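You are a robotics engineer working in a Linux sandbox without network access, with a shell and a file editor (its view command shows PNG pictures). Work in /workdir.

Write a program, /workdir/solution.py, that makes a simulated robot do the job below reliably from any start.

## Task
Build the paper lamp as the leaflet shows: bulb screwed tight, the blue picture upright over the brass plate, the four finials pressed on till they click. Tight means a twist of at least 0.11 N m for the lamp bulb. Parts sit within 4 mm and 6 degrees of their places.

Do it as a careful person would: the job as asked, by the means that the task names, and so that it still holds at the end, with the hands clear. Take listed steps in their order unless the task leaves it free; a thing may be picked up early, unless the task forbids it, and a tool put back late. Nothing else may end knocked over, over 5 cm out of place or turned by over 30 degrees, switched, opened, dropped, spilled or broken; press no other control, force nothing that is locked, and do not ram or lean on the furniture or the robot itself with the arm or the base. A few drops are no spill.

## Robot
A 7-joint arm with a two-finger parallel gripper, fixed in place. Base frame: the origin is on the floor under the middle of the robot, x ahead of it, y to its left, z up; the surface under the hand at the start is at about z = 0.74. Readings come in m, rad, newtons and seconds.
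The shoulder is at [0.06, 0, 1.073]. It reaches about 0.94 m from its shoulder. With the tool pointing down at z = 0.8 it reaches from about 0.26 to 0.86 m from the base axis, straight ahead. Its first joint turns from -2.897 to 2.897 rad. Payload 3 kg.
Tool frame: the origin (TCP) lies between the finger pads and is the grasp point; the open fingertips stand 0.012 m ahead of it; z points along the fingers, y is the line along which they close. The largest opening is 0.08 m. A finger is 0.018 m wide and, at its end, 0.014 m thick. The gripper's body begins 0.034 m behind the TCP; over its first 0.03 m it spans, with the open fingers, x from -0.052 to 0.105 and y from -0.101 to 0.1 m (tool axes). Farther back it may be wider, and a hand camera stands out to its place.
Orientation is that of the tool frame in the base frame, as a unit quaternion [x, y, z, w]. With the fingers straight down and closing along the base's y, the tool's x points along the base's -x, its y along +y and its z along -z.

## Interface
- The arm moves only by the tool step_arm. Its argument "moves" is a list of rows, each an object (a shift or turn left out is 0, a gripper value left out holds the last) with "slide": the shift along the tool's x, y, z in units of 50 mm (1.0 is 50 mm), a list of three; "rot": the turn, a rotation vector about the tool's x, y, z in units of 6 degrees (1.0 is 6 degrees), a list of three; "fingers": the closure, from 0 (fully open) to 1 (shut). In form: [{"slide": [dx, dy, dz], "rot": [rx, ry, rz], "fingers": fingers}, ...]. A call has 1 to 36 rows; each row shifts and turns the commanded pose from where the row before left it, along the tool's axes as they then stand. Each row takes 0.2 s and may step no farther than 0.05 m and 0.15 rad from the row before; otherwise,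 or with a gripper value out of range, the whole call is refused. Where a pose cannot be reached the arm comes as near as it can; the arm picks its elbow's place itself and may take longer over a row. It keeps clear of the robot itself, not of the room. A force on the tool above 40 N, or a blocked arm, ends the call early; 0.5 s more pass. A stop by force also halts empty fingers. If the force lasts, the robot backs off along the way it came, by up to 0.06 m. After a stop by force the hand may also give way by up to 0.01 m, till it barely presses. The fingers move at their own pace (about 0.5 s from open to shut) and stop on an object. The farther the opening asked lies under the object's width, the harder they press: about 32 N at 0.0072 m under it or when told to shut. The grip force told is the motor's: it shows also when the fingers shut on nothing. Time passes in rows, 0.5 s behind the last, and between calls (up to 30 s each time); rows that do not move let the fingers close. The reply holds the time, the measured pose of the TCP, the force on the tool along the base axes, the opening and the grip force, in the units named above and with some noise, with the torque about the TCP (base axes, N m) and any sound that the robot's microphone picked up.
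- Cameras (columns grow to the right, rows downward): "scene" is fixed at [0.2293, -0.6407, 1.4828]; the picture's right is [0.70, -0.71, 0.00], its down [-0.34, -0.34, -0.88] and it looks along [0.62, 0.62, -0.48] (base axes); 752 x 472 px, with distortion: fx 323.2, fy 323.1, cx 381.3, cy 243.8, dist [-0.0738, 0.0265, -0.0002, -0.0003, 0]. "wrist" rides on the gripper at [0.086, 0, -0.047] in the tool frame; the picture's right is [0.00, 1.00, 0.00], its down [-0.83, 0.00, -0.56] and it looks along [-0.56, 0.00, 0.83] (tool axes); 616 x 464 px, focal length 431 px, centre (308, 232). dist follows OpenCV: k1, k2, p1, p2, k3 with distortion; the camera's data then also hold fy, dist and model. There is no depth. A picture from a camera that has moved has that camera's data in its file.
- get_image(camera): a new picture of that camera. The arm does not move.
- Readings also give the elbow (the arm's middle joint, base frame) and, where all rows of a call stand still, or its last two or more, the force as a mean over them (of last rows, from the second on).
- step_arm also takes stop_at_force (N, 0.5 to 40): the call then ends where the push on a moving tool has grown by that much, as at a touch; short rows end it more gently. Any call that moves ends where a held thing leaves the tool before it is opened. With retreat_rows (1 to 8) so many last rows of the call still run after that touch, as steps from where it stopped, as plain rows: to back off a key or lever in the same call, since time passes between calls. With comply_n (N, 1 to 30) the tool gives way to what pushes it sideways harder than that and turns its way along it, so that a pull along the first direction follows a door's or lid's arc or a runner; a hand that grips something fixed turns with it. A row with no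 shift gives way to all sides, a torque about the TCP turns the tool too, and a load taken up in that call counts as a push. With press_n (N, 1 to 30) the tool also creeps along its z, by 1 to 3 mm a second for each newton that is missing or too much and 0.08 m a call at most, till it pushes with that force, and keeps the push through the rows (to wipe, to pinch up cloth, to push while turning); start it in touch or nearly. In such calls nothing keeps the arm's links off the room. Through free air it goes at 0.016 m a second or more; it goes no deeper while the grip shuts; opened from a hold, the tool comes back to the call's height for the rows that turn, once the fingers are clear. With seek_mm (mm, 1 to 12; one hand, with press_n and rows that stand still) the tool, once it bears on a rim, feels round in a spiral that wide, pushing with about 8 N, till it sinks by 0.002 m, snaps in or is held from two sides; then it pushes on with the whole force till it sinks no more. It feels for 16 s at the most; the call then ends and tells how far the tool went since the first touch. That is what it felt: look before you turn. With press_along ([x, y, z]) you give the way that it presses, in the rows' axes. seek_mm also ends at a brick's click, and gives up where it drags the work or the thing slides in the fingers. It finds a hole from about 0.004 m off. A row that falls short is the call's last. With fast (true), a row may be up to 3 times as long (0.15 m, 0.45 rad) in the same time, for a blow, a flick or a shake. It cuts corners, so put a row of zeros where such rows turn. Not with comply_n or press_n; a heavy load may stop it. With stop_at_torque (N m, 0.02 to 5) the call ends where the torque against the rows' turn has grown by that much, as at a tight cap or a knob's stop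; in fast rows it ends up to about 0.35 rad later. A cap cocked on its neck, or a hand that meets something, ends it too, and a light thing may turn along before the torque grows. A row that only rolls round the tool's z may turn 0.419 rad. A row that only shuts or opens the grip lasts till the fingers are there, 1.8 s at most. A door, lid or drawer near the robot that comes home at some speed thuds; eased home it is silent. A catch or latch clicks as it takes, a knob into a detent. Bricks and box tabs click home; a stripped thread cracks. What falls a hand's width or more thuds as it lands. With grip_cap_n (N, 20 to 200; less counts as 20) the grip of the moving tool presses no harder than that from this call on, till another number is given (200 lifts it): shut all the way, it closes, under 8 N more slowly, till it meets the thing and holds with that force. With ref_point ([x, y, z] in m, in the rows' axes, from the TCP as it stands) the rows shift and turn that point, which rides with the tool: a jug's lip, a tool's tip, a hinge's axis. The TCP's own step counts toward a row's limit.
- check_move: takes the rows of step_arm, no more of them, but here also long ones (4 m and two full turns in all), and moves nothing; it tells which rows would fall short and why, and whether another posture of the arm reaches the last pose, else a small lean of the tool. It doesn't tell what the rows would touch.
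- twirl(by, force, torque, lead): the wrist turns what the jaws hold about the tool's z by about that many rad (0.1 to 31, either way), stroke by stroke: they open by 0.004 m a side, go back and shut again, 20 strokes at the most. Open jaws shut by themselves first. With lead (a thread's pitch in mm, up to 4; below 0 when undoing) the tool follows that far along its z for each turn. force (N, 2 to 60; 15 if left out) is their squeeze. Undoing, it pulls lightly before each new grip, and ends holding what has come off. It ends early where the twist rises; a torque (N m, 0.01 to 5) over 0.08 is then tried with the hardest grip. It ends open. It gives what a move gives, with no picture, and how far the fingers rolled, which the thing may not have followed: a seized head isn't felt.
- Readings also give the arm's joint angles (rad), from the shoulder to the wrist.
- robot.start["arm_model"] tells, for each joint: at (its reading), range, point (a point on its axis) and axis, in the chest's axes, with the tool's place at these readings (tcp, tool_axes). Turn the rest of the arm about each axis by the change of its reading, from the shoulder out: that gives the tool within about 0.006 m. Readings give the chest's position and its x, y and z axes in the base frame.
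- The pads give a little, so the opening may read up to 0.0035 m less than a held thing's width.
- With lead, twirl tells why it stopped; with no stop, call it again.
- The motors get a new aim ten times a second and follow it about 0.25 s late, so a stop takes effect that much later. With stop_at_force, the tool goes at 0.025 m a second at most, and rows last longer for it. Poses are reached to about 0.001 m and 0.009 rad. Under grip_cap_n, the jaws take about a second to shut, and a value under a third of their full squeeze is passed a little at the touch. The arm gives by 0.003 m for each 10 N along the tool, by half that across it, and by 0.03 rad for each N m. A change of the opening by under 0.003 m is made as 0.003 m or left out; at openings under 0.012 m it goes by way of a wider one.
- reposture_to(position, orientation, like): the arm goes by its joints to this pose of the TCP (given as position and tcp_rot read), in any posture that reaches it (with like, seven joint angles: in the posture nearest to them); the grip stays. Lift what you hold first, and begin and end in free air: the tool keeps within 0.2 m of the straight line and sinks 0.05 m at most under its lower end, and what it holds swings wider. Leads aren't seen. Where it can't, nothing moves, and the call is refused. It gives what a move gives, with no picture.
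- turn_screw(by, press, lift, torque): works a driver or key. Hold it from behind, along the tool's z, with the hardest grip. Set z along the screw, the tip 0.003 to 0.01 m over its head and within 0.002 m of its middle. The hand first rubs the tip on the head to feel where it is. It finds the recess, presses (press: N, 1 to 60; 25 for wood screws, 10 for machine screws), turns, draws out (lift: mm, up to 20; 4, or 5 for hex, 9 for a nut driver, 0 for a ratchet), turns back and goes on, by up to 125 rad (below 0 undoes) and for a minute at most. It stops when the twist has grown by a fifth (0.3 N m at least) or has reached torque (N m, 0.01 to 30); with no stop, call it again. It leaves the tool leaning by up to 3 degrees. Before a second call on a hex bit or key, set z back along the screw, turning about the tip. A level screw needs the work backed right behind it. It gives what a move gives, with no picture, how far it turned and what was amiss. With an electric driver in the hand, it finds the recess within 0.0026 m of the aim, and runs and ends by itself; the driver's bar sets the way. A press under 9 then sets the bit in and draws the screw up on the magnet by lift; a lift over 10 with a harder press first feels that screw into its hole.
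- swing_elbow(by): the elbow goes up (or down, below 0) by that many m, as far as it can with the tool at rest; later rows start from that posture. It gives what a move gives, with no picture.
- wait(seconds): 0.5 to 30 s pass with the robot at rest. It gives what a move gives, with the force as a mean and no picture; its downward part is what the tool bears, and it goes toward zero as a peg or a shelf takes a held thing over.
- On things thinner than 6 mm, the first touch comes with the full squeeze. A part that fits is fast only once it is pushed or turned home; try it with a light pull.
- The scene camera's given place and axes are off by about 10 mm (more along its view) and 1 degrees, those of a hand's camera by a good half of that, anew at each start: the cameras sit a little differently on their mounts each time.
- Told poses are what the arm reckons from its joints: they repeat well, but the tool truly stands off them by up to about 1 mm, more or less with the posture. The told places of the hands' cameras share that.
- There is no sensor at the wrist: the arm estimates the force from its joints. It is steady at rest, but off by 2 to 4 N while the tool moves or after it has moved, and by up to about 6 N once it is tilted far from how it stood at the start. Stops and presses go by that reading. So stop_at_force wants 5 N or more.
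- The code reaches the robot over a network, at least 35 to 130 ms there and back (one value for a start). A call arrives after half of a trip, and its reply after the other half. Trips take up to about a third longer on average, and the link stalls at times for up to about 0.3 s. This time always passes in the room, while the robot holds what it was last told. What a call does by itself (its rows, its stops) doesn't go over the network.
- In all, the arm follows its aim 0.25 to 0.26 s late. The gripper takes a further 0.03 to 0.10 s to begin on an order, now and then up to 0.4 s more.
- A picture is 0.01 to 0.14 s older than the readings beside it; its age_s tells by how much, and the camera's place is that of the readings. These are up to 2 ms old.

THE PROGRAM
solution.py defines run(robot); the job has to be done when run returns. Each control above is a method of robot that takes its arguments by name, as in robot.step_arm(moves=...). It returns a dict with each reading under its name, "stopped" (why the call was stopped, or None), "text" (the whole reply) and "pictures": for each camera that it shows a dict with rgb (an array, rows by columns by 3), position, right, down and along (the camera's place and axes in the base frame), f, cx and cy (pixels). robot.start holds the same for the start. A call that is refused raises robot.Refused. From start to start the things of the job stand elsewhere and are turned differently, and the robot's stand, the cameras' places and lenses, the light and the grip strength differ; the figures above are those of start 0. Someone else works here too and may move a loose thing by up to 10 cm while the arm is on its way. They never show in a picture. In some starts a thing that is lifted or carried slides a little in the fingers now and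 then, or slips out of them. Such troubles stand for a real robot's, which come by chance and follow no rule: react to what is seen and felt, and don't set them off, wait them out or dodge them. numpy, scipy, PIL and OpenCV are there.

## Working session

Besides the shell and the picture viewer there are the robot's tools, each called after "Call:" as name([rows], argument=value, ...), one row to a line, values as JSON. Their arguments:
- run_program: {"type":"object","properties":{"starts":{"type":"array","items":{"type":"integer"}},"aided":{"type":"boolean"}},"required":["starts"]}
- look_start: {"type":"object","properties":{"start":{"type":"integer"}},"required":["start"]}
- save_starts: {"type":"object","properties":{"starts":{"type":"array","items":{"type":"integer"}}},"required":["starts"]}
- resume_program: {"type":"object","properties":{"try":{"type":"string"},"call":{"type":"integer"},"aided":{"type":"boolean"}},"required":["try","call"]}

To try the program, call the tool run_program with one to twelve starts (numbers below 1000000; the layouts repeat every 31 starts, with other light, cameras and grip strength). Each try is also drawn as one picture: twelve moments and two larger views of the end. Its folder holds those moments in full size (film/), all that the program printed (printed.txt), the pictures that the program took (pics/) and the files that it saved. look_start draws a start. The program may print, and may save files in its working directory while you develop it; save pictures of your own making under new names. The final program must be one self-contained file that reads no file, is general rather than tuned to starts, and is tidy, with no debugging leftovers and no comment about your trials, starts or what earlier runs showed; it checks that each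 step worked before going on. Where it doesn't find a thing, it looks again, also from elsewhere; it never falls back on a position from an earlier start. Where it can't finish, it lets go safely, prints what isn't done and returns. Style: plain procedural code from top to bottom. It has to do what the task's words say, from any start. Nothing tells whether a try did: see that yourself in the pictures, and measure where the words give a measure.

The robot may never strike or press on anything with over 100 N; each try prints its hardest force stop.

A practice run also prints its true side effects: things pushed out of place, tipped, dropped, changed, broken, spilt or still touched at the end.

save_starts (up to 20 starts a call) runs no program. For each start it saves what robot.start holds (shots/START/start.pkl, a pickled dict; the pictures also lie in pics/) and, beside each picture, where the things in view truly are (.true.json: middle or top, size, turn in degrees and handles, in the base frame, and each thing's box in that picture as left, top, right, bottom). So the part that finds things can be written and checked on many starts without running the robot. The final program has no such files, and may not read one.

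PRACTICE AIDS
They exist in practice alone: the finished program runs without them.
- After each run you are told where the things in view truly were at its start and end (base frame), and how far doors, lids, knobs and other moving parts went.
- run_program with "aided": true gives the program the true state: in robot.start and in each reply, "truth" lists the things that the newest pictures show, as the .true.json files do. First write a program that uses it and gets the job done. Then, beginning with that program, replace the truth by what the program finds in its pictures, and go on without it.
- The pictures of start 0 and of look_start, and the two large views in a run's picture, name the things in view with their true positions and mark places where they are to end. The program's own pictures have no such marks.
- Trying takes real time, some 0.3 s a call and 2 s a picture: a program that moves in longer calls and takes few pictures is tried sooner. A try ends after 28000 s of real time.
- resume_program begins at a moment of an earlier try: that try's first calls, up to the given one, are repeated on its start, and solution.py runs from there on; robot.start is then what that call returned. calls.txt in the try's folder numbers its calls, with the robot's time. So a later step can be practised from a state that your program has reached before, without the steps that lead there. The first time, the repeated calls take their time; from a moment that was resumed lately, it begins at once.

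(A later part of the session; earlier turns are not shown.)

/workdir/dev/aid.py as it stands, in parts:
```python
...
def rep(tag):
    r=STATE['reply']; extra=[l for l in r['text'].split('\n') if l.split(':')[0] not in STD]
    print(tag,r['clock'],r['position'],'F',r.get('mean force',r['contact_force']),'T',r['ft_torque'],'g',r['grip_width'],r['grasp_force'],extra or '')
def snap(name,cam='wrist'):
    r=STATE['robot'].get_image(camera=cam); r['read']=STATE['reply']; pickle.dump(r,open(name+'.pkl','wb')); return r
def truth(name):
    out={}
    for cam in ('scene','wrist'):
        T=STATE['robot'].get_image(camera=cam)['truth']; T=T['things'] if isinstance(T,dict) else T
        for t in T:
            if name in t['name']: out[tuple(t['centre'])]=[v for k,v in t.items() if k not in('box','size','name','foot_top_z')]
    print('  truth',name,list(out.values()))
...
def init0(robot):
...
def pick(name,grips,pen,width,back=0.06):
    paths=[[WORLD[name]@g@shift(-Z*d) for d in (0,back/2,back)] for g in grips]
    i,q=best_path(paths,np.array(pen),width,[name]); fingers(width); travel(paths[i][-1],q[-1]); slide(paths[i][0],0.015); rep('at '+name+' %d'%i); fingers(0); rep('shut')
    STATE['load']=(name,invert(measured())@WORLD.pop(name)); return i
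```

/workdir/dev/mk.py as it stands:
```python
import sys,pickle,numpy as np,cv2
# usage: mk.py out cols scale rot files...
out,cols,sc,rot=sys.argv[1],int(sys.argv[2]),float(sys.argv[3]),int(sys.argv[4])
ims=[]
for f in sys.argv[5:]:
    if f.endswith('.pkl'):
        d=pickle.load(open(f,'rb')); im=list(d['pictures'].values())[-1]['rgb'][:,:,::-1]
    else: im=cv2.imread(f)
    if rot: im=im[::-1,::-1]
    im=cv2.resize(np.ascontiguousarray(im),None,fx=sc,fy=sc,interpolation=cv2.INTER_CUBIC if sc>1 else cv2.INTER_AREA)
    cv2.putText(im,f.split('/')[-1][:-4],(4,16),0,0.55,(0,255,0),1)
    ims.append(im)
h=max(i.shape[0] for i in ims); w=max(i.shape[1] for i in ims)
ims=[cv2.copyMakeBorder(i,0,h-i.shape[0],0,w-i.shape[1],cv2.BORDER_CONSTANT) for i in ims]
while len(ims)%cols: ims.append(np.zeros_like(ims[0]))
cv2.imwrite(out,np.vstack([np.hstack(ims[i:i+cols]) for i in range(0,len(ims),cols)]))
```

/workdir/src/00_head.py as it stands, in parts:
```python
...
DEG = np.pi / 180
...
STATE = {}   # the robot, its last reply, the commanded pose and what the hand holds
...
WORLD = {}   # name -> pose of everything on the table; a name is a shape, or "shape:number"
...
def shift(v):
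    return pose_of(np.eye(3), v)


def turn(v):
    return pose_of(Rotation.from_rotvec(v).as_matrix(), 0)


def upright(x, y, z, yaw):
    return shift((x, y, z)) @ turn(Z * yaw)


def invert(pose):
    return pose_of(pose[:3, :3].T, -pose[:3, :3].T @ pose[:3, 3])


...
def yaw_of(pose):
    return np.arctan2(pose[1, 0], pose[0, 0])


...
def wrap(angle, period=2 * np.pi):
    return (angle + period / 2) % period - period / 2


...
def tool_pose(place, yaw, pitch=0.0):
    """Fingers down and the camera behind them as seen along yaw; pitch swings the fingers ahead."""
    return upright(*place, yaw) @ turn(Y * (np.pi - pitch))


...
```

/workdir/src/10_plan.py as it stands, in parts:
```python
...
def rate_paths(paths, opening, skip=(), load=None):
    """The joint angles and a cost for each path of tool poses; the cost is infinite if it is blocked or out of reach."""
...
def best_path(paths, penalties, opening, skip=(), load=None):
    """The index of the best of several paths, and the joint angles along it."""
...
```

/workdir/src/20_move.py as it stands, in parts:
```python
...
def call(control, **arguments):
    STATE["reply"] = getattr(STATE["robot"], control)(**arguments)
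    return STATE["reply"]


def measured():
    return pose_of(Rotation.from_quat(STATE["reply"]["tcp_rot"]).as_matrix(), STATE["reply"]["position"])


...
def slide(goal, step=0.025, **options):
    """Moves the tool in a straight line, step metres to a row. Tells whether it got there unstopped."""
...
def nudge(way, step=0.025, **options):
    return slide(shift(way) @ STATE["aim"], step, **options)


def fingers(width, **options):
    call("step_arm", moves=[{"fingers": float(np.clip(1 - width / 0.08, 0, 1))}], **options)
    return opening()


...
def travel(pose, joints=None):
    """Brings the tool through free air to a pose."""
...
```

Call:
run_program(starts=[0], aided=true)

```text
start 0: the program ran to its end; ended at 116 s after 34 calls; force stops 0; side effects: none; picture: runs/010_start0/film.png
truly, at the start (base frame, m): paper lamp base middle [0.605, -0.013, 0.767], turned 91.0 degrees; lamp post middle [0.7, 0.365, 0.847], turned 0.0 degrees; lamp post middle [0.7, 0.315, 0.847], turned -90.0 degrees; lamp post middle [0.7, 0.265, 0.847], turned 90.0 degrees; lamp post middle [0.7, 0.215, 0.847], turned 180.0 degrees; white lattice panel middle [0.713, -0.27, 0.825], turned -90.0 degrees; white lattice panel middle [0.663, -0.27, 0.825], turned -90.0 degrees; white lattice panel middle [0.617, -0.27, 0.825], turned -90.0 degrees; blue picture panel middle [0.563, -0.27, 0.825], turned -90.0 degrees; lamp top frame middle [0.549, 0.401, 0.769], turned -4.0 degrees; lamp bulb middle [0.487, -0.247, 0.755], turned -71.0 degrees; brass finial middle [0.454, 0.196, 0.749], turned -39.0 degrees; brass finial middle [0.567, 0.148, 0.749], turned 143.0 degrees; brass finial middle [0.68, 0.107, 0.749], turned -169.0 degrees; brass finial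 middle [0.488, -0.082, 0.749], turned -15.0 degrees
truly, at the end (base frame, m): paper lamp base middle [0.605, -0.013, 0.767], turned 90.0 degrees; lamp post middle [0.7, 0.215, 0.847], turned 180.0 degrees; white lattice panel middle [0.713, -0.27, 0.825], turned -90.0 degrees; white lattice panel middle [0.663, -0.27, 0.825], turned -90.0 degrees; white lattice panel middle [0.617, -0.27, 0.825], turned -90.0 degrees; blue picture panel middle [0.563, -0.27, 0.825], turned -90.0 degrees; lamp top frame middle [0.549, 0.401, 0.769], turned -4.0 degrees; lamp bulb middle [0.605, -0.013, 0.807], turned 25.0 degrees; brass finial middle [0.454, 0.196, 0.749], turned -39.0 degrees; brass finial middle [0.567, 0.148, 0.749], turned 143.0 degrees; brass finial middle [0.68, 0.107, 0.749], turned -169.0 degrees; brass finial middle [0.488, -0.082, 0.749], turned -15.0 degrees; paper lamp leaflet middle [0.876, 0.007, 0.873], turned -104.0 degrees
at bulb 15 5.2 [0.4749, -0.2418, 0.7593] F [0.7, 0.2, 0.4] T [0.05, 0.05, -0.05] g 0.056 0.1 
shut 6.7 [0.4748, -0.2418, 0.7591] F [0.79, 0.08, 0.38] T [0.06, 0.06, -0.05] g 0.036 32.1 
(65, 1) 0.07242795200000007
lift 8.1 [0.4744, -0.2415, 0.8389] F [0.7, 0.2, -0.3] T [0.06, 0.0, -0.09] g 0.036 31.9 
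6 [ 0.1573  1.0466 -0.0361  1.1873 -0.3691  1.9794 -0.3517]
over 13.7 [0.6052, -0.0134, 0.8452] F [0.3, -1.5, 2.0] T [0.05, -0.21, -0.31] g 0.036 32.2 
down 16.4 [0.6051, -0.0127, 0.83] F [-1.8, -0.9, 2.7] T [0.16, -0.19, -0.01] g 0.036 32.1 ["stopped in row 10: the force on the tool changed by as much as was asked; the commanded pose now lies on the row's line, as far along as the tool got"]
  truth bulb [[[0.605, -0.013, 0.816], 16.0, 0]]
  truth bulb [[[0.605, -0.013, 0.816], 16.0, 0]]
regrip 24.0 [0.6049, -0.0135, 0.8302] F [0.5, -0.2, 0.6] T [-0.02, 0.01, -0.16] g 0.056 0.0 
twirl 76.2 [0.6048, -0.0133, 0.8251] F [-0.1, 0.32, -0.83] T [0.03, 0.01, -0.06] g 0.0549 0.0 ['fingers rolled: 12.008', 'strokes: 6']
  truth bulb [[[0.605, -0.013, 0.81], 49.0, 0]]
twirl 113.1 [0.6048, -0.0132, 0.8217] F [-1.12, -0.78, 0.68] T [0.01, -0.12, -0.12] g 0.0549 0.1 ['fingers rolled: 6.615', 'strokes: 5', 'stopped: the twist at the wrist rose to the torque asked for']
  truth bulb [[[0.605, -0.013, 0.807], 25.0, 0]]
```

```bash
cd /workdir; R=runs/010_start0; python3 dev/mk.py dev/v.png 3 0.7 0 $R/u{1,2,3,4,6,9}.pkl
cat > dev/ex6.py <<'E'
def bulb(robot):
    opts=[(b,f) for b in range(30,70,5) for f in (0,1)]
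    grips=[shift(Z*0.047)@turn(Y*(np.pi-b*DEG))@turn(Z*np.pi*f) for b,f in opts]
    i=pick('bulb',grips,[b/60 for b,f in opts],0.056)
    nudge(Z*0.08)
    base=WORLD['base']; held=STATE['load'][1]
    paths=[[base@upright(0,0,0.021+h,a*DEG)@invert(held) for h in (-0.014,0.004,0.05)] for a in range(0,360,20)]
    i,q=best_path(paths,0,0.04)
    travel(paths[i][-1],q[-1]); slide(paths[i][1])
    nudge(-Z*0.025,0.002,stop_at_force=5)
    fingers(0.056); STATE['load']=None; p=measured(); slide(p@shift(-Z*0.06))
    top=tool_pose([*base[:2,3],p[2,3]],0); travel(shift(Z*0.07)@top); slide(top)
    for tq in (0.14,0.2,0.3):
        call('twirl',by=25,force=15,torque=tq,lead=3); rep('twirl'); STATE['aim']=measured(); truth('bulb')
    fingers(0.06); nudge(Z*0.08)
    WORLD['bulb']=base@shift(Z*0.001)
def run(robot):
    init0(robot); bulb(robot); base=WORLD['base']
    for k in range(4):
        name='post:%d'%k; yaw=yaw_of(WORLD[name])
        c=round(wrap(yaw-yaw_of(base))/(np.pi/2)); seat=base@turn(Z*c*np.pi/2)@shift((-0.06,-0.06,0))
        grips=[shift(Z*0.155)@tool_pose((0,0,0),-yaw+a*np.pi/2) for a in (0,)]
        pick(name,grips,[0],0.036,0.04); nudge(Z*0.035,0.01); rep('lift'); snap('p%da'%k); held=STATE['load'][1]
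        over=seat@shift(Z*0.05)@invert(held); travel(over); slide(seat@shift(Z*0.019)@invert(held),0.01); rep('over'); snap('p%db'%k)
        nudge(-Z*0.022,0.002,stop_at_force=6); rep('down')
        call('step_arm',moves=[{}]*5,press_n=12); rep('press'); STATE['aim']=measured()
        fingers(0.036); STATE['load']=None; WORLD[name]=seat; nudge(Z*0.05); truth('post')
    travel(tool_pose((0.5,0,1.1),0)); snap('q0')
    for k in range(4):
        name='panel:%d'%k; seat=base@turn(Z*(k+1)*np.pi/2)@shift((0,-0.06,0))
        grips=[shift(Z*0.152)@tool_pose((0,0,0),a*np.pi) for a in (0,1)]
        pen=[0 if np.isfinite(rate_paths([[seat@shift(Z*0.17)@g]],0.01)[1][0]) else 9 for g in grips]
        pick(name,grips,pen,0.03,0.04); nudge(Z*0.04,0.01); rep('lift'); snap('w%da'%k); held=STATE['load'][1]
        over=seat@shift(Z*0.195)@invert(held); travel(over); slide(seat@shift(Z*0.164)@invert(held),0.01); rep('over'); snap('w%db'%k)
        ok=nudge(-Z*0.02,0.002,stop_at_force=6); rep('down'); snap('w%dc'%k)
        if not ok: call('step_arm',moves=[{}]*5,press_n=10,seek_mm=3); rep('seek'); STATE['aim']=measured()
        nudge(Z*((seat@invert(held))[2,3]-0.003-STATE['aim'][2,3]),0.005,stop_at_force=8); rep('home')
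        fingers(0.03); STATE['load']=None; WORLD[name]=seat; nudge(Z*0.05); truth('panel')
    travel(tool_pose((0.5,0,1.1),0)); snap('q1')
    grips=[shift(Z*0.052)@tool_pose((0,0,0),a*np.pi) for a in (0,1)]
    pick('frame',grips,[0,0],0.04); nudge(Z*0.04,0.01); rep('lift'); snap('fa'); held=STATE['load'][1]
    paths=[[base@upright(0,0,0.16+h,a*np.pi)@invert(held) for h in (0.026,0.06)] for a in (0,1)]
    i,q=best_path(paths,0,0.014); travel(paths[i][1],q[1]); slide(paths[i][0],0.01); snap('fb')
    nudge(-Z*0.03,0.002,stop_at_force=8); rep('down'); fingers(0.04); STATE['load']=None; WORLD['frame']=base@shift(Z*0.16); nudge(Z*0.05); truth('frame')
    travel(tool_pose((0.5,0,1.1),0)); snap('q2')
E
cat src/00_head.py src/10_plan.py src/20_move.py dev/aid.py dev/ex6.py > solution.py
```

```text
(no output)
```

View /workdir/dev/v.png

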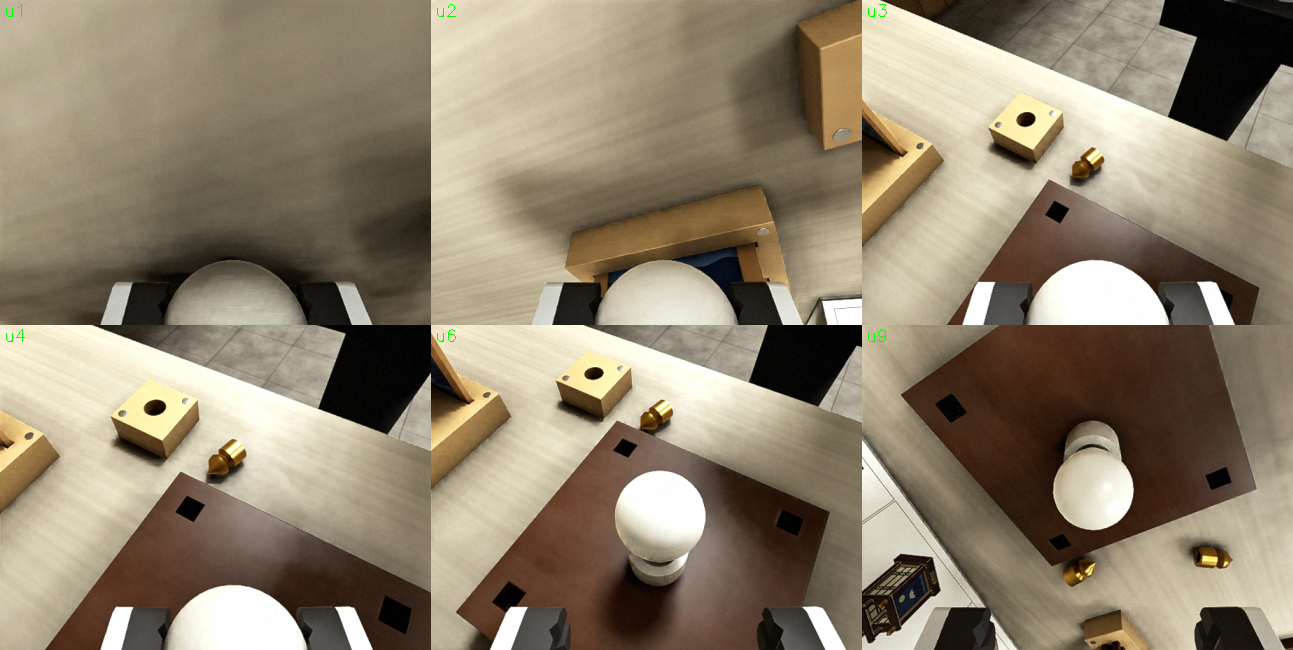

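Call:
run_program(starts=[0], aided=true)

```text
start 0: the program ran to its end; ended at 350 s after 186 calls; force stops 0; side effects: none; picture: runs/011_start0/film.png
truly, at the start (base frame, m): paper lamp base middle [0.605, -0.013, 0.767], turned 91.0 degrees; lamp post middle [0.7, 0.365, 0.847], turned 0.0 degrees; lamp post middle [0.7, 0.315, 0.847], turned -90.0 degrees; lamp post middle [0.7, 0.265, 0.847], turned 90.0 degrees; lamp post middle [0.7, 0.215, 0.847], turned 180.0 degrees; white lattice panel middle [0.713, -0.27, 0.825], turned -90.0 degrees; white lattice panel middle [0.663, -0.27, 0.825], turned -90.0 degrees; white lattice panel middle [0.617, -0.27, 0.825], turned -90.0 degrees; blue picture panel middle [0.563, -0.27, 0.825], turned -90.0 degrees; lamp top frame middle [0.549, 0.401, 0.769], turned -4.0 degrees; lamp bulb middle [0.487, -0.247, 0.755], turned -71.0 degrees; brass finial middle [0.454, 0.196, 0.749], turned -39.0 degrees; brass finial middle [0.567, 0.148, 0.749], turned 143.0 degrees; brass finial middle [0.68, 0.107, 0.749], turned -169.0 degrees; brass finial middle [0.488, -0.082, 0.749], turned -15.0 degrees
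truly, at the end (base frame, m): paper lamp base middle [0.605, -0.013, 0.767], turned 90.0 degrees; lamp post middle [0.545, -0.074, 0.857], turned 0.0 degrees; lamp post middle [0.545, 0.047, 0.857], turned -89.0 degrees; lamp post middle [0.666, -0.073, 0.857], turned 90.0 degrees; lamp post middle [0.665, 0.047, 0.857], turned 179.0 degrees; white lattice panel middle [0.605, 0.048, 0.853], turned -180.0 degrees; white lattice panel middle [0.545, -0.013, 0.853], turned -90.0 degrees; white lattice panel middle [0.606, -0.073, 0.853], turned 0.0 degrees; blue picture panel middle [0.665, -0.014, 0.853], turned 91.0 degrees; lamp top frame middle [0.606, -0.014, 0.963], turned 90.0 degrees; brass finial middle [0.454, 0.196, 0.749], turned -39.0 degrees; brass finial middle [0.567, 0.148, 0.749], turned 143.0 degrees; brass finial middle [0.488, -0.082, 0.749], turned -15.0 degrees
ool got"]
  truth panel [[[0.605, 0.048, 0.853], -180.0, 0], [[0.545, -0.013, 0.853], -90.0, 0], [[0.617, -0.27, 0.825], -90.0, 2], [[0.563, -0.27, 0.825], -90.0, 2]]
at panel:2 0 276.7 [0.6151, -0.2702, 0.8974] F [1.4, 0.2, 0.2] T [0.15, 0.11, 0.0] g 0.0304 0.0 
shut 277.7 [0.6152, -0.2702, 0.8986] F [1.38, 0.29, 0.92] T [0.14, 0.11, -0.09] g 0.0042 32.4 
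lift 279.2 [0.6145, -0.2697, 0.9378] F [-1.3, 0.2, -0.4] T [0.06, -0.29, 0.06] g 0.0042 31.8 
over 284.4 [0.606, -0.0733, 1.0894] F [1.0, -0.3, 0.9] T [0.08, 0.11, 0.1] g 0.0042 31.5 
down 287.2 [0.6062, -0.0731, 1.0702] F [0.4, -1.2, 0.4] T [0.16, 0.07, -0.04] g 0.0042 32.3 
home 294.1 [0.6059, -0.0729, 0.9269] F [0.0, 0.3, 1.6] T [-0.12, 0.09, 0.1] g 0.0042 32.0 ["stopped in row 30: the force on the tool changed by as much as was asked; the commanded pose now lies on the row's line, as far along as the tool got"]
  truth panel [[[0.605, 0.048, 0.853], -180.0, 0], [[0.545, -0.013, 0.853], -90.0, 0], [[0.606, -0.074, 0.853], 0.0, 0], [[0.563, -0.27, 0.825], -90.0, 2]]
at panel:3 0 300.8 [0.5649, -0.2704, 0.8985] F [-0.1, -0.8, -0.8] T [0.17, 0.23, -0.06] g 0.0304 0.0 
shut 301.8 [0.5649, -0.2704, 0.8985] F [-0.03, -0.82, -1.07] T [0.17, 0.24, -0.07] g 0.0042 32.4 
lift 303.4 [0.5647, -0.2698, 0.9379] F [0.6, -0.9, -1.1] T [0.21, -0.05, -0.16] g 0.0042 32.2 
over 310.9 [0.6646, -0.0125, 1.0896] F [0.6, -1.2, 0.6] T [0.03, 0.1, -0.06] g 0.0042 32.1 
down 313.7 [0.665, -0.0125, 1.0695] F [0.5, -0.8, 2.0] T [0.19, -0.01, -0.07] g 0.0042 31.9 
home 320.8 [0.6657, -0.0136, 0.9263] F [-0.3, 0.1, 2.6] T [0.08, -0.06, 0.03] g 0.0042 32.0 ["stopped in row 30: the force on the tool changed by as much as was asked; the commanded pose now lies on the row's line, as far along as the tool got"]
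  truth panel [[[0.605, 0.048, 0.853], -180.0, 0], [[0.545, -0.013, 0.853], -90.0, 0], [[0.606, -0.073, 0.853], 0.0, 0], [[0.665, -0.014, 0.853], 91.0, 0]]
at frame 0 330.8 [0.5489, 0.4012, 0.7917] F [-0.1, -1.2, 2.6] T [0.13, -0.11, -0.03] g 0.0403 0.0 
shut 331.8 [0.5487, 0.4011, 0.7916] F [-0.02, -1.16, 2.63] T [0.0, -0.15, -0.04] g 0.0136 32.3 
lift 333.4 [0.5491, 0.4011, 0.8325] F [-0.9, 0.0, -3.4] T [0.09, -0.1, 0.0] g 0.0136 31.8 
down 344.5 [0.6057, -0.0141, 0.9856] F [0.1, 0.8, 0.0] T [0.02, -0.12, -0.01] g 0.0136 32.3 ["stopped in row 16: the force on the tool changed by as much as was asked; the commanded pose now lies on the row's line, as far along as the tool got"]
  truth frame [[[0.606, -0.014, 0.963], 90.0, 0]]
```

```bash
cd /workdir; R=runs/011_start0; grep -E "^(twirl|down|press|seek|over|shut)|truth bulb" $R/printed.txt | cut -c1-175 | head -30; python3 dev/mk.py dev/v.png 3 1 0 $R/{p0a,p0b,p3b,q0,w0a,w0b,w3b,fb,q1}.pkl
```

```text
shut 6.7 [0.4744, -0.2415, 0.759] F [0.92, 0.05, 0.36] T [0.07, 0.05, -0.05] g 0.036 32.4 
twirl 86.4 [0.6054, -0.013, 0.8228] F [0.26, 0.01, 0.61] T [0.08, 0.08, -0.07] g 0.0553 0.0 ['fingers rolled: 18.151', 'strokes: 7']
  truth bulb [[[0.605, -0.013, 0.808], 54.0, 0]]
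twirl 108.8 [0.6049, -0.0131, 0.8228] F [0.56, -1.39, -0.93] T [0.16, -0.08, -0.07] g 0.0556 0.1 ['fingers rolled: 0.559', 'strokes: 2', 'stopped: the twist at the wrist rose 
  truth bulb [[[0.605, -0.013, 0.807], 17.0, 0]]
twirl 121.2 [0.605, -0.0128, 0.8228] F [1.32, -1.57, -0.42] T [0.21, 0.17, -0.03] g 0.056 0.1 ['fingers rolled: 0.035', 'strokes: 2', 'stopped: the twist at the wrist rose to 
  truth bulb [[[0.605, -0.013, 0.807], 17.0, 0]]
shut 131.9 [0.6997, 0.3653, 0.9186] F [-0.53, 0.68, 1.03] T [-0.01, -0.16, 0.09] g 0.0196 32.6 
over 140.0 [0.5454, -0.0739, 0.9465] F [0.3, 0.1, 1.0] T [-0.02, 0.02, -0.07] g 0.0196 32.2 
down 143.3 [0.5455, -0.0734, 0.9289] F [1.0, 0.8, 1.8] T [-0.04, 0.07, -0.06] g 0.0196 32.5 ["stopped in row 12: the force on the tool changed by as much as was asked; the com
press 144.9 [0.5456, -0.0731, 0.9289] F [-0.34, 0.28, 10.4] T [-0.05, 0.18, -0.08] g 0.0196 32.0 
shut 153.9 [0.7001, 0.3153, 0.9189] F [0.69, -0.08, -0.9] T [0.1, 0.17, 0.26] g 0.0196 32.0 
over 162.3 [0.5448, 0.0465, 0.9472] F [1.2, 0.7, -0.9] T [-0.09, 0.25, -0.09] g 0.0196 31.9 
down 165.5 [0.5454, 0.0467, 0.929] F [1.1, -0.2, 0.1] T [0.05, 0.1, 0.03] g 0.0196 32.4 ["stopped in row 12: the force on the tool changed by as much as was asked; the command
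press 167.1 [0.5458, 0.0468, 0.9289] F [-0.63, -0.59, 11.01] T [-0.02, 0.16, -0.04] g 0.0196 32.2 
shut 175.9 [0.6998, 0.2648, 0.9193] F [1.42, 0.43, 0.75] T [0.14, 0.25, -0.12] g 0.0196 32.1 
over 184.7 [0.6651, -0.0733, 0.9476] F [-0.3, -0.3, 0.0] T [0.06, -0.13, -0.01] g 0.0196 31.6 
down 188.1 [0.6659, -0.0731, 0.9294] F [-0.2, -0.5, 1.0] T [0.06, -0.13, 0.22] g 0.0196 32.3 ["stopped in row 12: the force on the tool changed by as much as was asked; the co
press 189.6 [0.6662, -0.0735, 0.9294] F [-1.5, 0.1, 9.87] T [0.18, 0.21, 0.18] g 0.0196 32.5 
shut 197.8 [0.6996, 0.2151, 0.9186] F [0.2, 1.14, 0.81] T [-0.13, 0.01, -0.03] g 0.0196 32.1 
over 203.3 [0.6644, 0.0465, 0.9467] F [0.7, 0.4, -0.5] T [-0.08, 0.16, 0.13] g 0.0196 31.9 
down 206.6 [0.6644, 0.0472, 0.9289] F [0.6, -0.9, 0.8] T [-0.05, 0.17, 0.17] g 0.0196 32.2 ["stopped in row 12: the force on the tool changed by as much as was asked; the comm
press 208.2 [0.6655, 0.0471, 0.9287] F [-1.26, -1.12, 10.0] T [-0.07, 0.39, 0.15] g 0.0196 32.0 
shut 218.4 [0.7152, -0.27, 0.898] F [-1.14, -0.87, 1.32] T [0.08, -0.15, 0.03] g 0.0042 32.1 
over 229.7 [0.6046, 0.0468, 1.089] F [0.6, -1.3, -0.8] T [0.28, 0.03, 0.1] g 0.0042 32.0 
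down 232.5 [0.6046, 0.0469, 1.0699] F [1.2, -0.1, 0.0] T [0.14, 0.09, 0.21] g 0.0042 31.5 
shut 252.2 [0.6652, -0.27, 0.8985] F [0.92, 0.07, -0.27] T [0.01, -0.13, 0.08] g 0.0042 33.0 
over 258.4 [0.5453, -0.0136, 1.0895] F [1.9, 0.0, 0.3] T [0.09, 0.26, 0.13] g 0.0042 32.2 
down 261.2 [0.5452, -0.0137, 1.07] F [1.6, -0.7, 0.3] T [0.14, 0.08, 0.08] g 0.0042 31.8 
shut 277.7 [0.6152, -0.2702, 0.8986] F [1.38, 0.29, 0.92] T [0.14, 0.11, -0.09] g 0.0042 32.4 
```

View /workdir/dev/v.png

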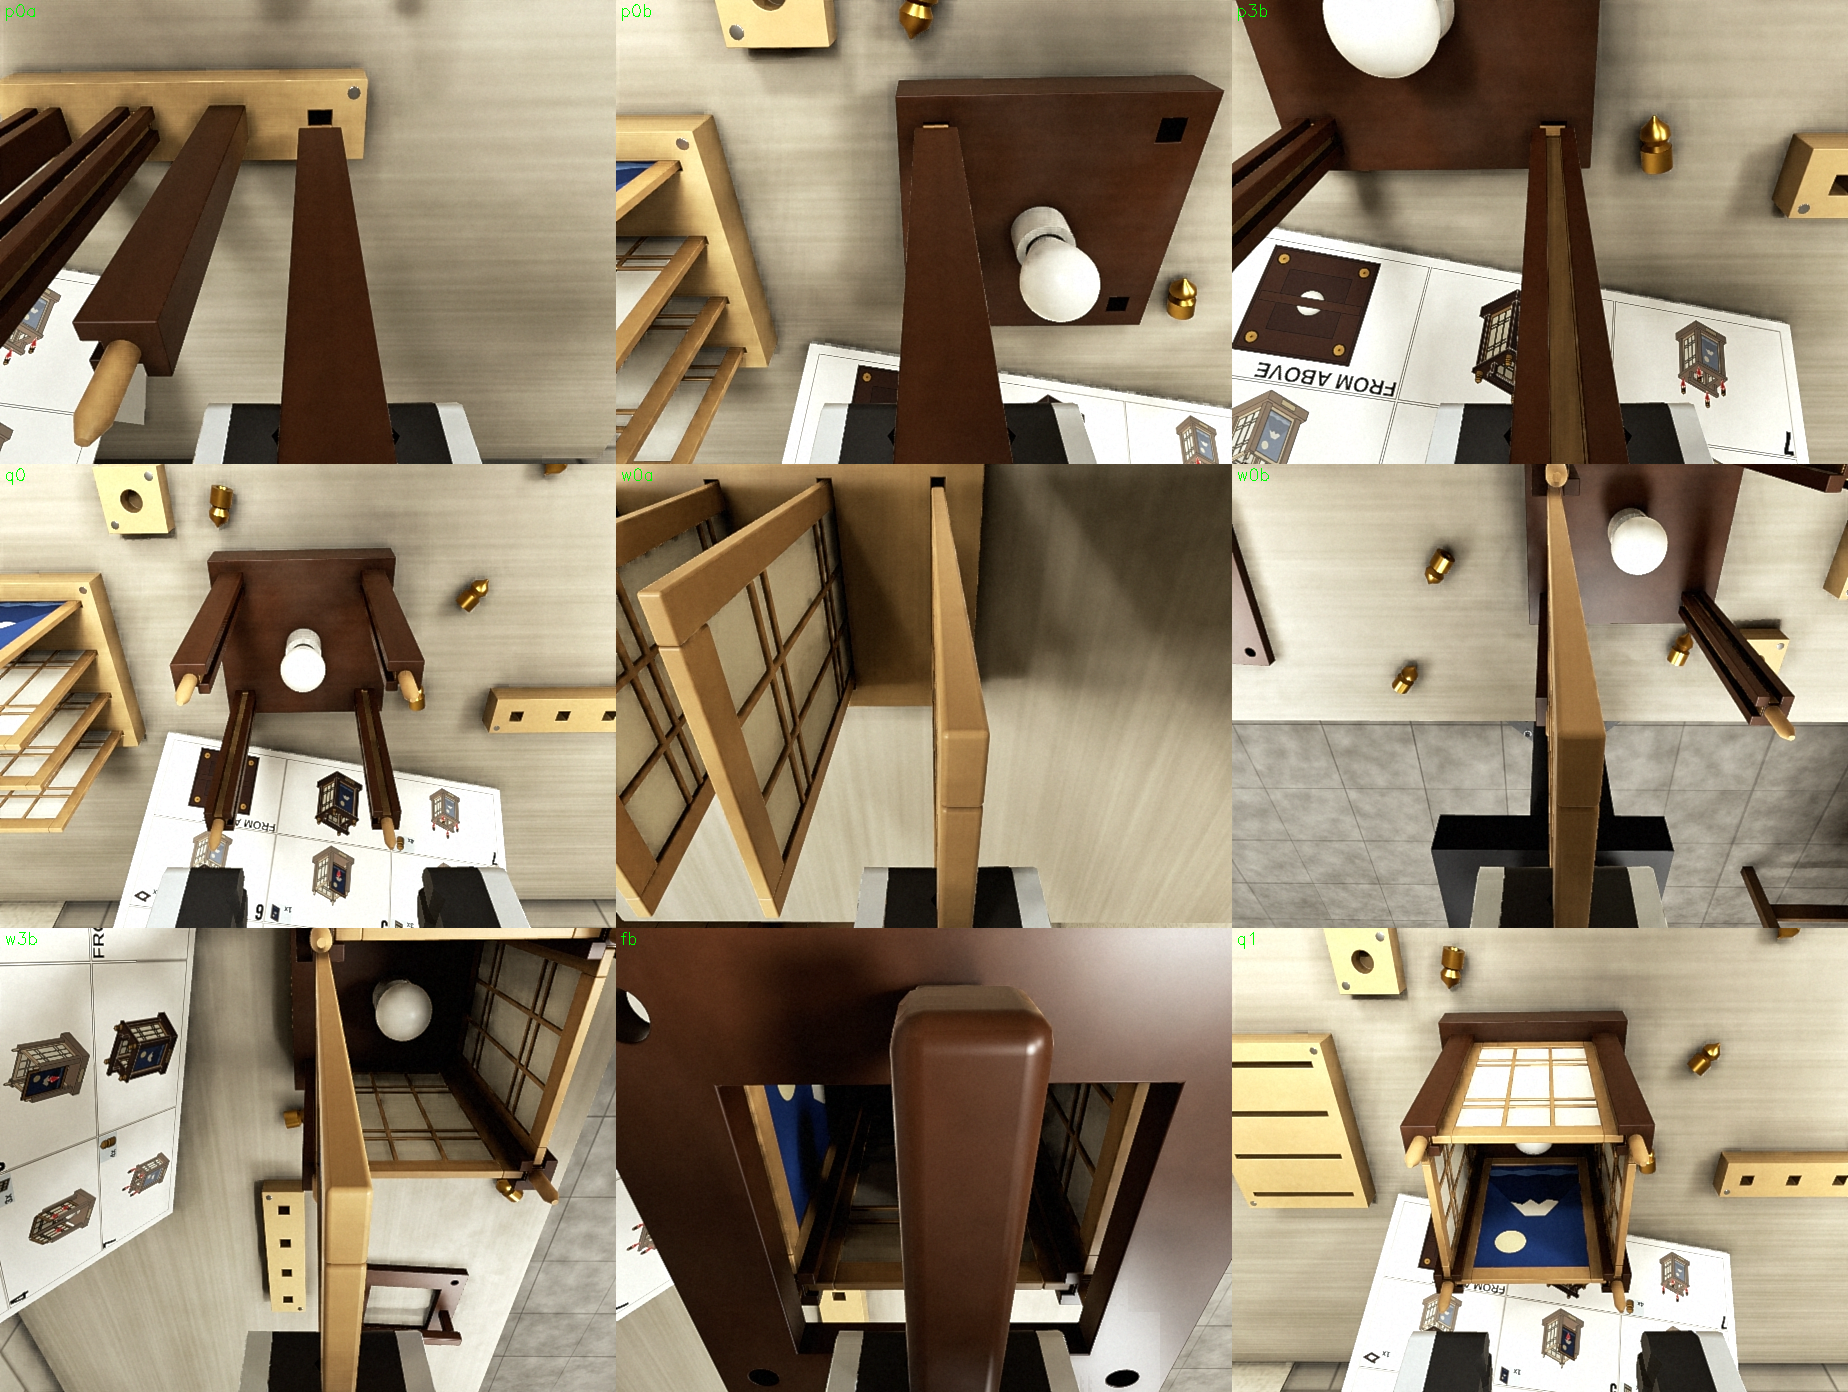

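```bash
cd /workdir && ls && cat src/00_head.py
```

```text
dev
pics
runs
shots
solution.py
src
start0
"""Builds the paper lamp: bulb, four posts, three lattice panels, the picture, the top frame, four finials.

Every pose is a 4 x 4 matrix in the robot's base frame; lengths are in metres and angles in radians.
"""
import cv2
import numpy as np
from scipy import ndimage
from scipy.spatial.transform import Rotation

X, Y, Z = np.eye(3)
DEG = np.pi / 180
TABLE = 0.74

# The parts and their holders, each as boxes (centre, half sizes) in its own axes.
# The base, the racks and the block have their origin on top, a post where its shoulder rests,
# the others at their bottom. The brass plate and the face of a panel look along -y,
# and the grooves of a post open towards +x and +y.
SHAPES = {
    "base": [((0, 0, -0.015), (0.08, 0.08, 0.015)), ((0, 0, 0.0105), (0.016, 0.016, 0.0105))],
    "post": [((0, 0, 0.08), (0.01, 0.01, 0.08)), ((0, 0, 0.1715), (0.004, 0.004, 0.0115)),
             ((0, 0, -0.008), (0.006, 0.006, 0.008))],
    "panel": [((0, 0, 0.079), (0.054, 0.0025, 0.079))],
    "frame": [((0, 0, 0.006), (0.075, 0.075, 0.006)), ((0, 0, 0.052), (0.072, 0.007, 0.006)),
              ((0.058, 0, 0.029), (0.006, 0.006, 0.017)), ((-0.058, 0, 0.029), (0.006, 0.006, 0.017))],
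    "finial": [((0, 0, 0.0165), (0.009, 0.009, 0.0165))],
    "bulb": [((0, 0, 0.046), (0.018, 0.018, 0.019)), ((0, 0, 0.014), (0.009, 0.009, 0.014))],
    "post rack": [((0, 0, -0.012), (0.0225, 0.1, 0.012))],
    "panel rack": [((0, 0, -0.014), (0.095, 0.067, 0.014))],
    "block": [((0, 0, -0.012), (0.025, 0.025, 0.012))],
    "leaflet": [((0, 0.05, 0.15), (0.185, 0.05, 0.155))],
    "table": [((0, 0, -0.1), (2, 2, 0.1))],
    "camera": [((0, 0, 0), (0.05, 0.05, 0.05))],
}
# The hand without its fingers, in the tool's axes: body, connector, camera and its stalk, flange.
HAND = [((0, 0, -0.052), (0.021, 0.102, 0.018)), ((0, 0, -0.118), (0.032, 0.104, 0.05)),
        ((-0.04, 0, -0.067), (0.013, 0.018, 0.023)), ((0.092, 0, -0.057), (0.019, 0.017, 0.02)),
        ((0.055, 0, -0.075), (0.03, 0.007, 0.02)), ((0, 0, -0.16), (0.046, 0.046, 0.06))]

STATE = {}   # the robot, its last reply, the commanded pose and what the hand holds
ARM = {}     # the arm's joint axes and limits
WORLD = {}   # name -> pose of everything on the table; a name is a shape, or "shape:number"


class Trouble(Exception):
    """A step did not come off; it may be tried again after a new look."""


# ---------------------------------------------------------------- poses

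def unit(v):
    return v / np.maximum(np.linalg.norm(v, axis=-1, keepdims=True), 1e-12)


def pose_of(rotation, place):
    pose = np.eye(4)
    pose[:3, :3], pose[:3, 3] = rotation, place
    return pose


def shift(v):
    return pose_of(np.eye(3), v)


def turn(v):
    return pose_of(Rotation.from_rotvec(v).as_matrix(), 0)


def upright(x, y, z, yaw):
    return shift((x, y, z)) @ turn(Z * yaw)


def invert(pose):
    return pose_of(pose[:3, :3].T, -pose[:3, :3].T @ pose[:3, 3])


def apply(pose, points):
    return np.asarray(points) @ pose[:3, :3].T + pose[:3, 3]


def yaw_of(pose):
    return np.arctan2(pose[1, 0], pose[0, 0])


def heading(yaw):
    return np.array([np.cos(yaw), np.sin(yaw), 0])


def wrap(angle, period=2 * np.pi):
    return (angle + period / 2) % period - period / 2


def lean_of(pose):
    return np.arccos(np.clip(pose[2, 2], -1, 1))


def tool_pose(place, yaw, pitch=0.0):
    """Fingers down and the camera behind them as seen along yaw; pitch swings the fingers ahead."""
    return upright(*place, yaw) @ turn(Y * (np.pi - pitch))


def kind_of(name):
    return name.split(":")[0]


def names_of(kind):
    return [name for name in WORLD if kind_of(name) == kind]
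```

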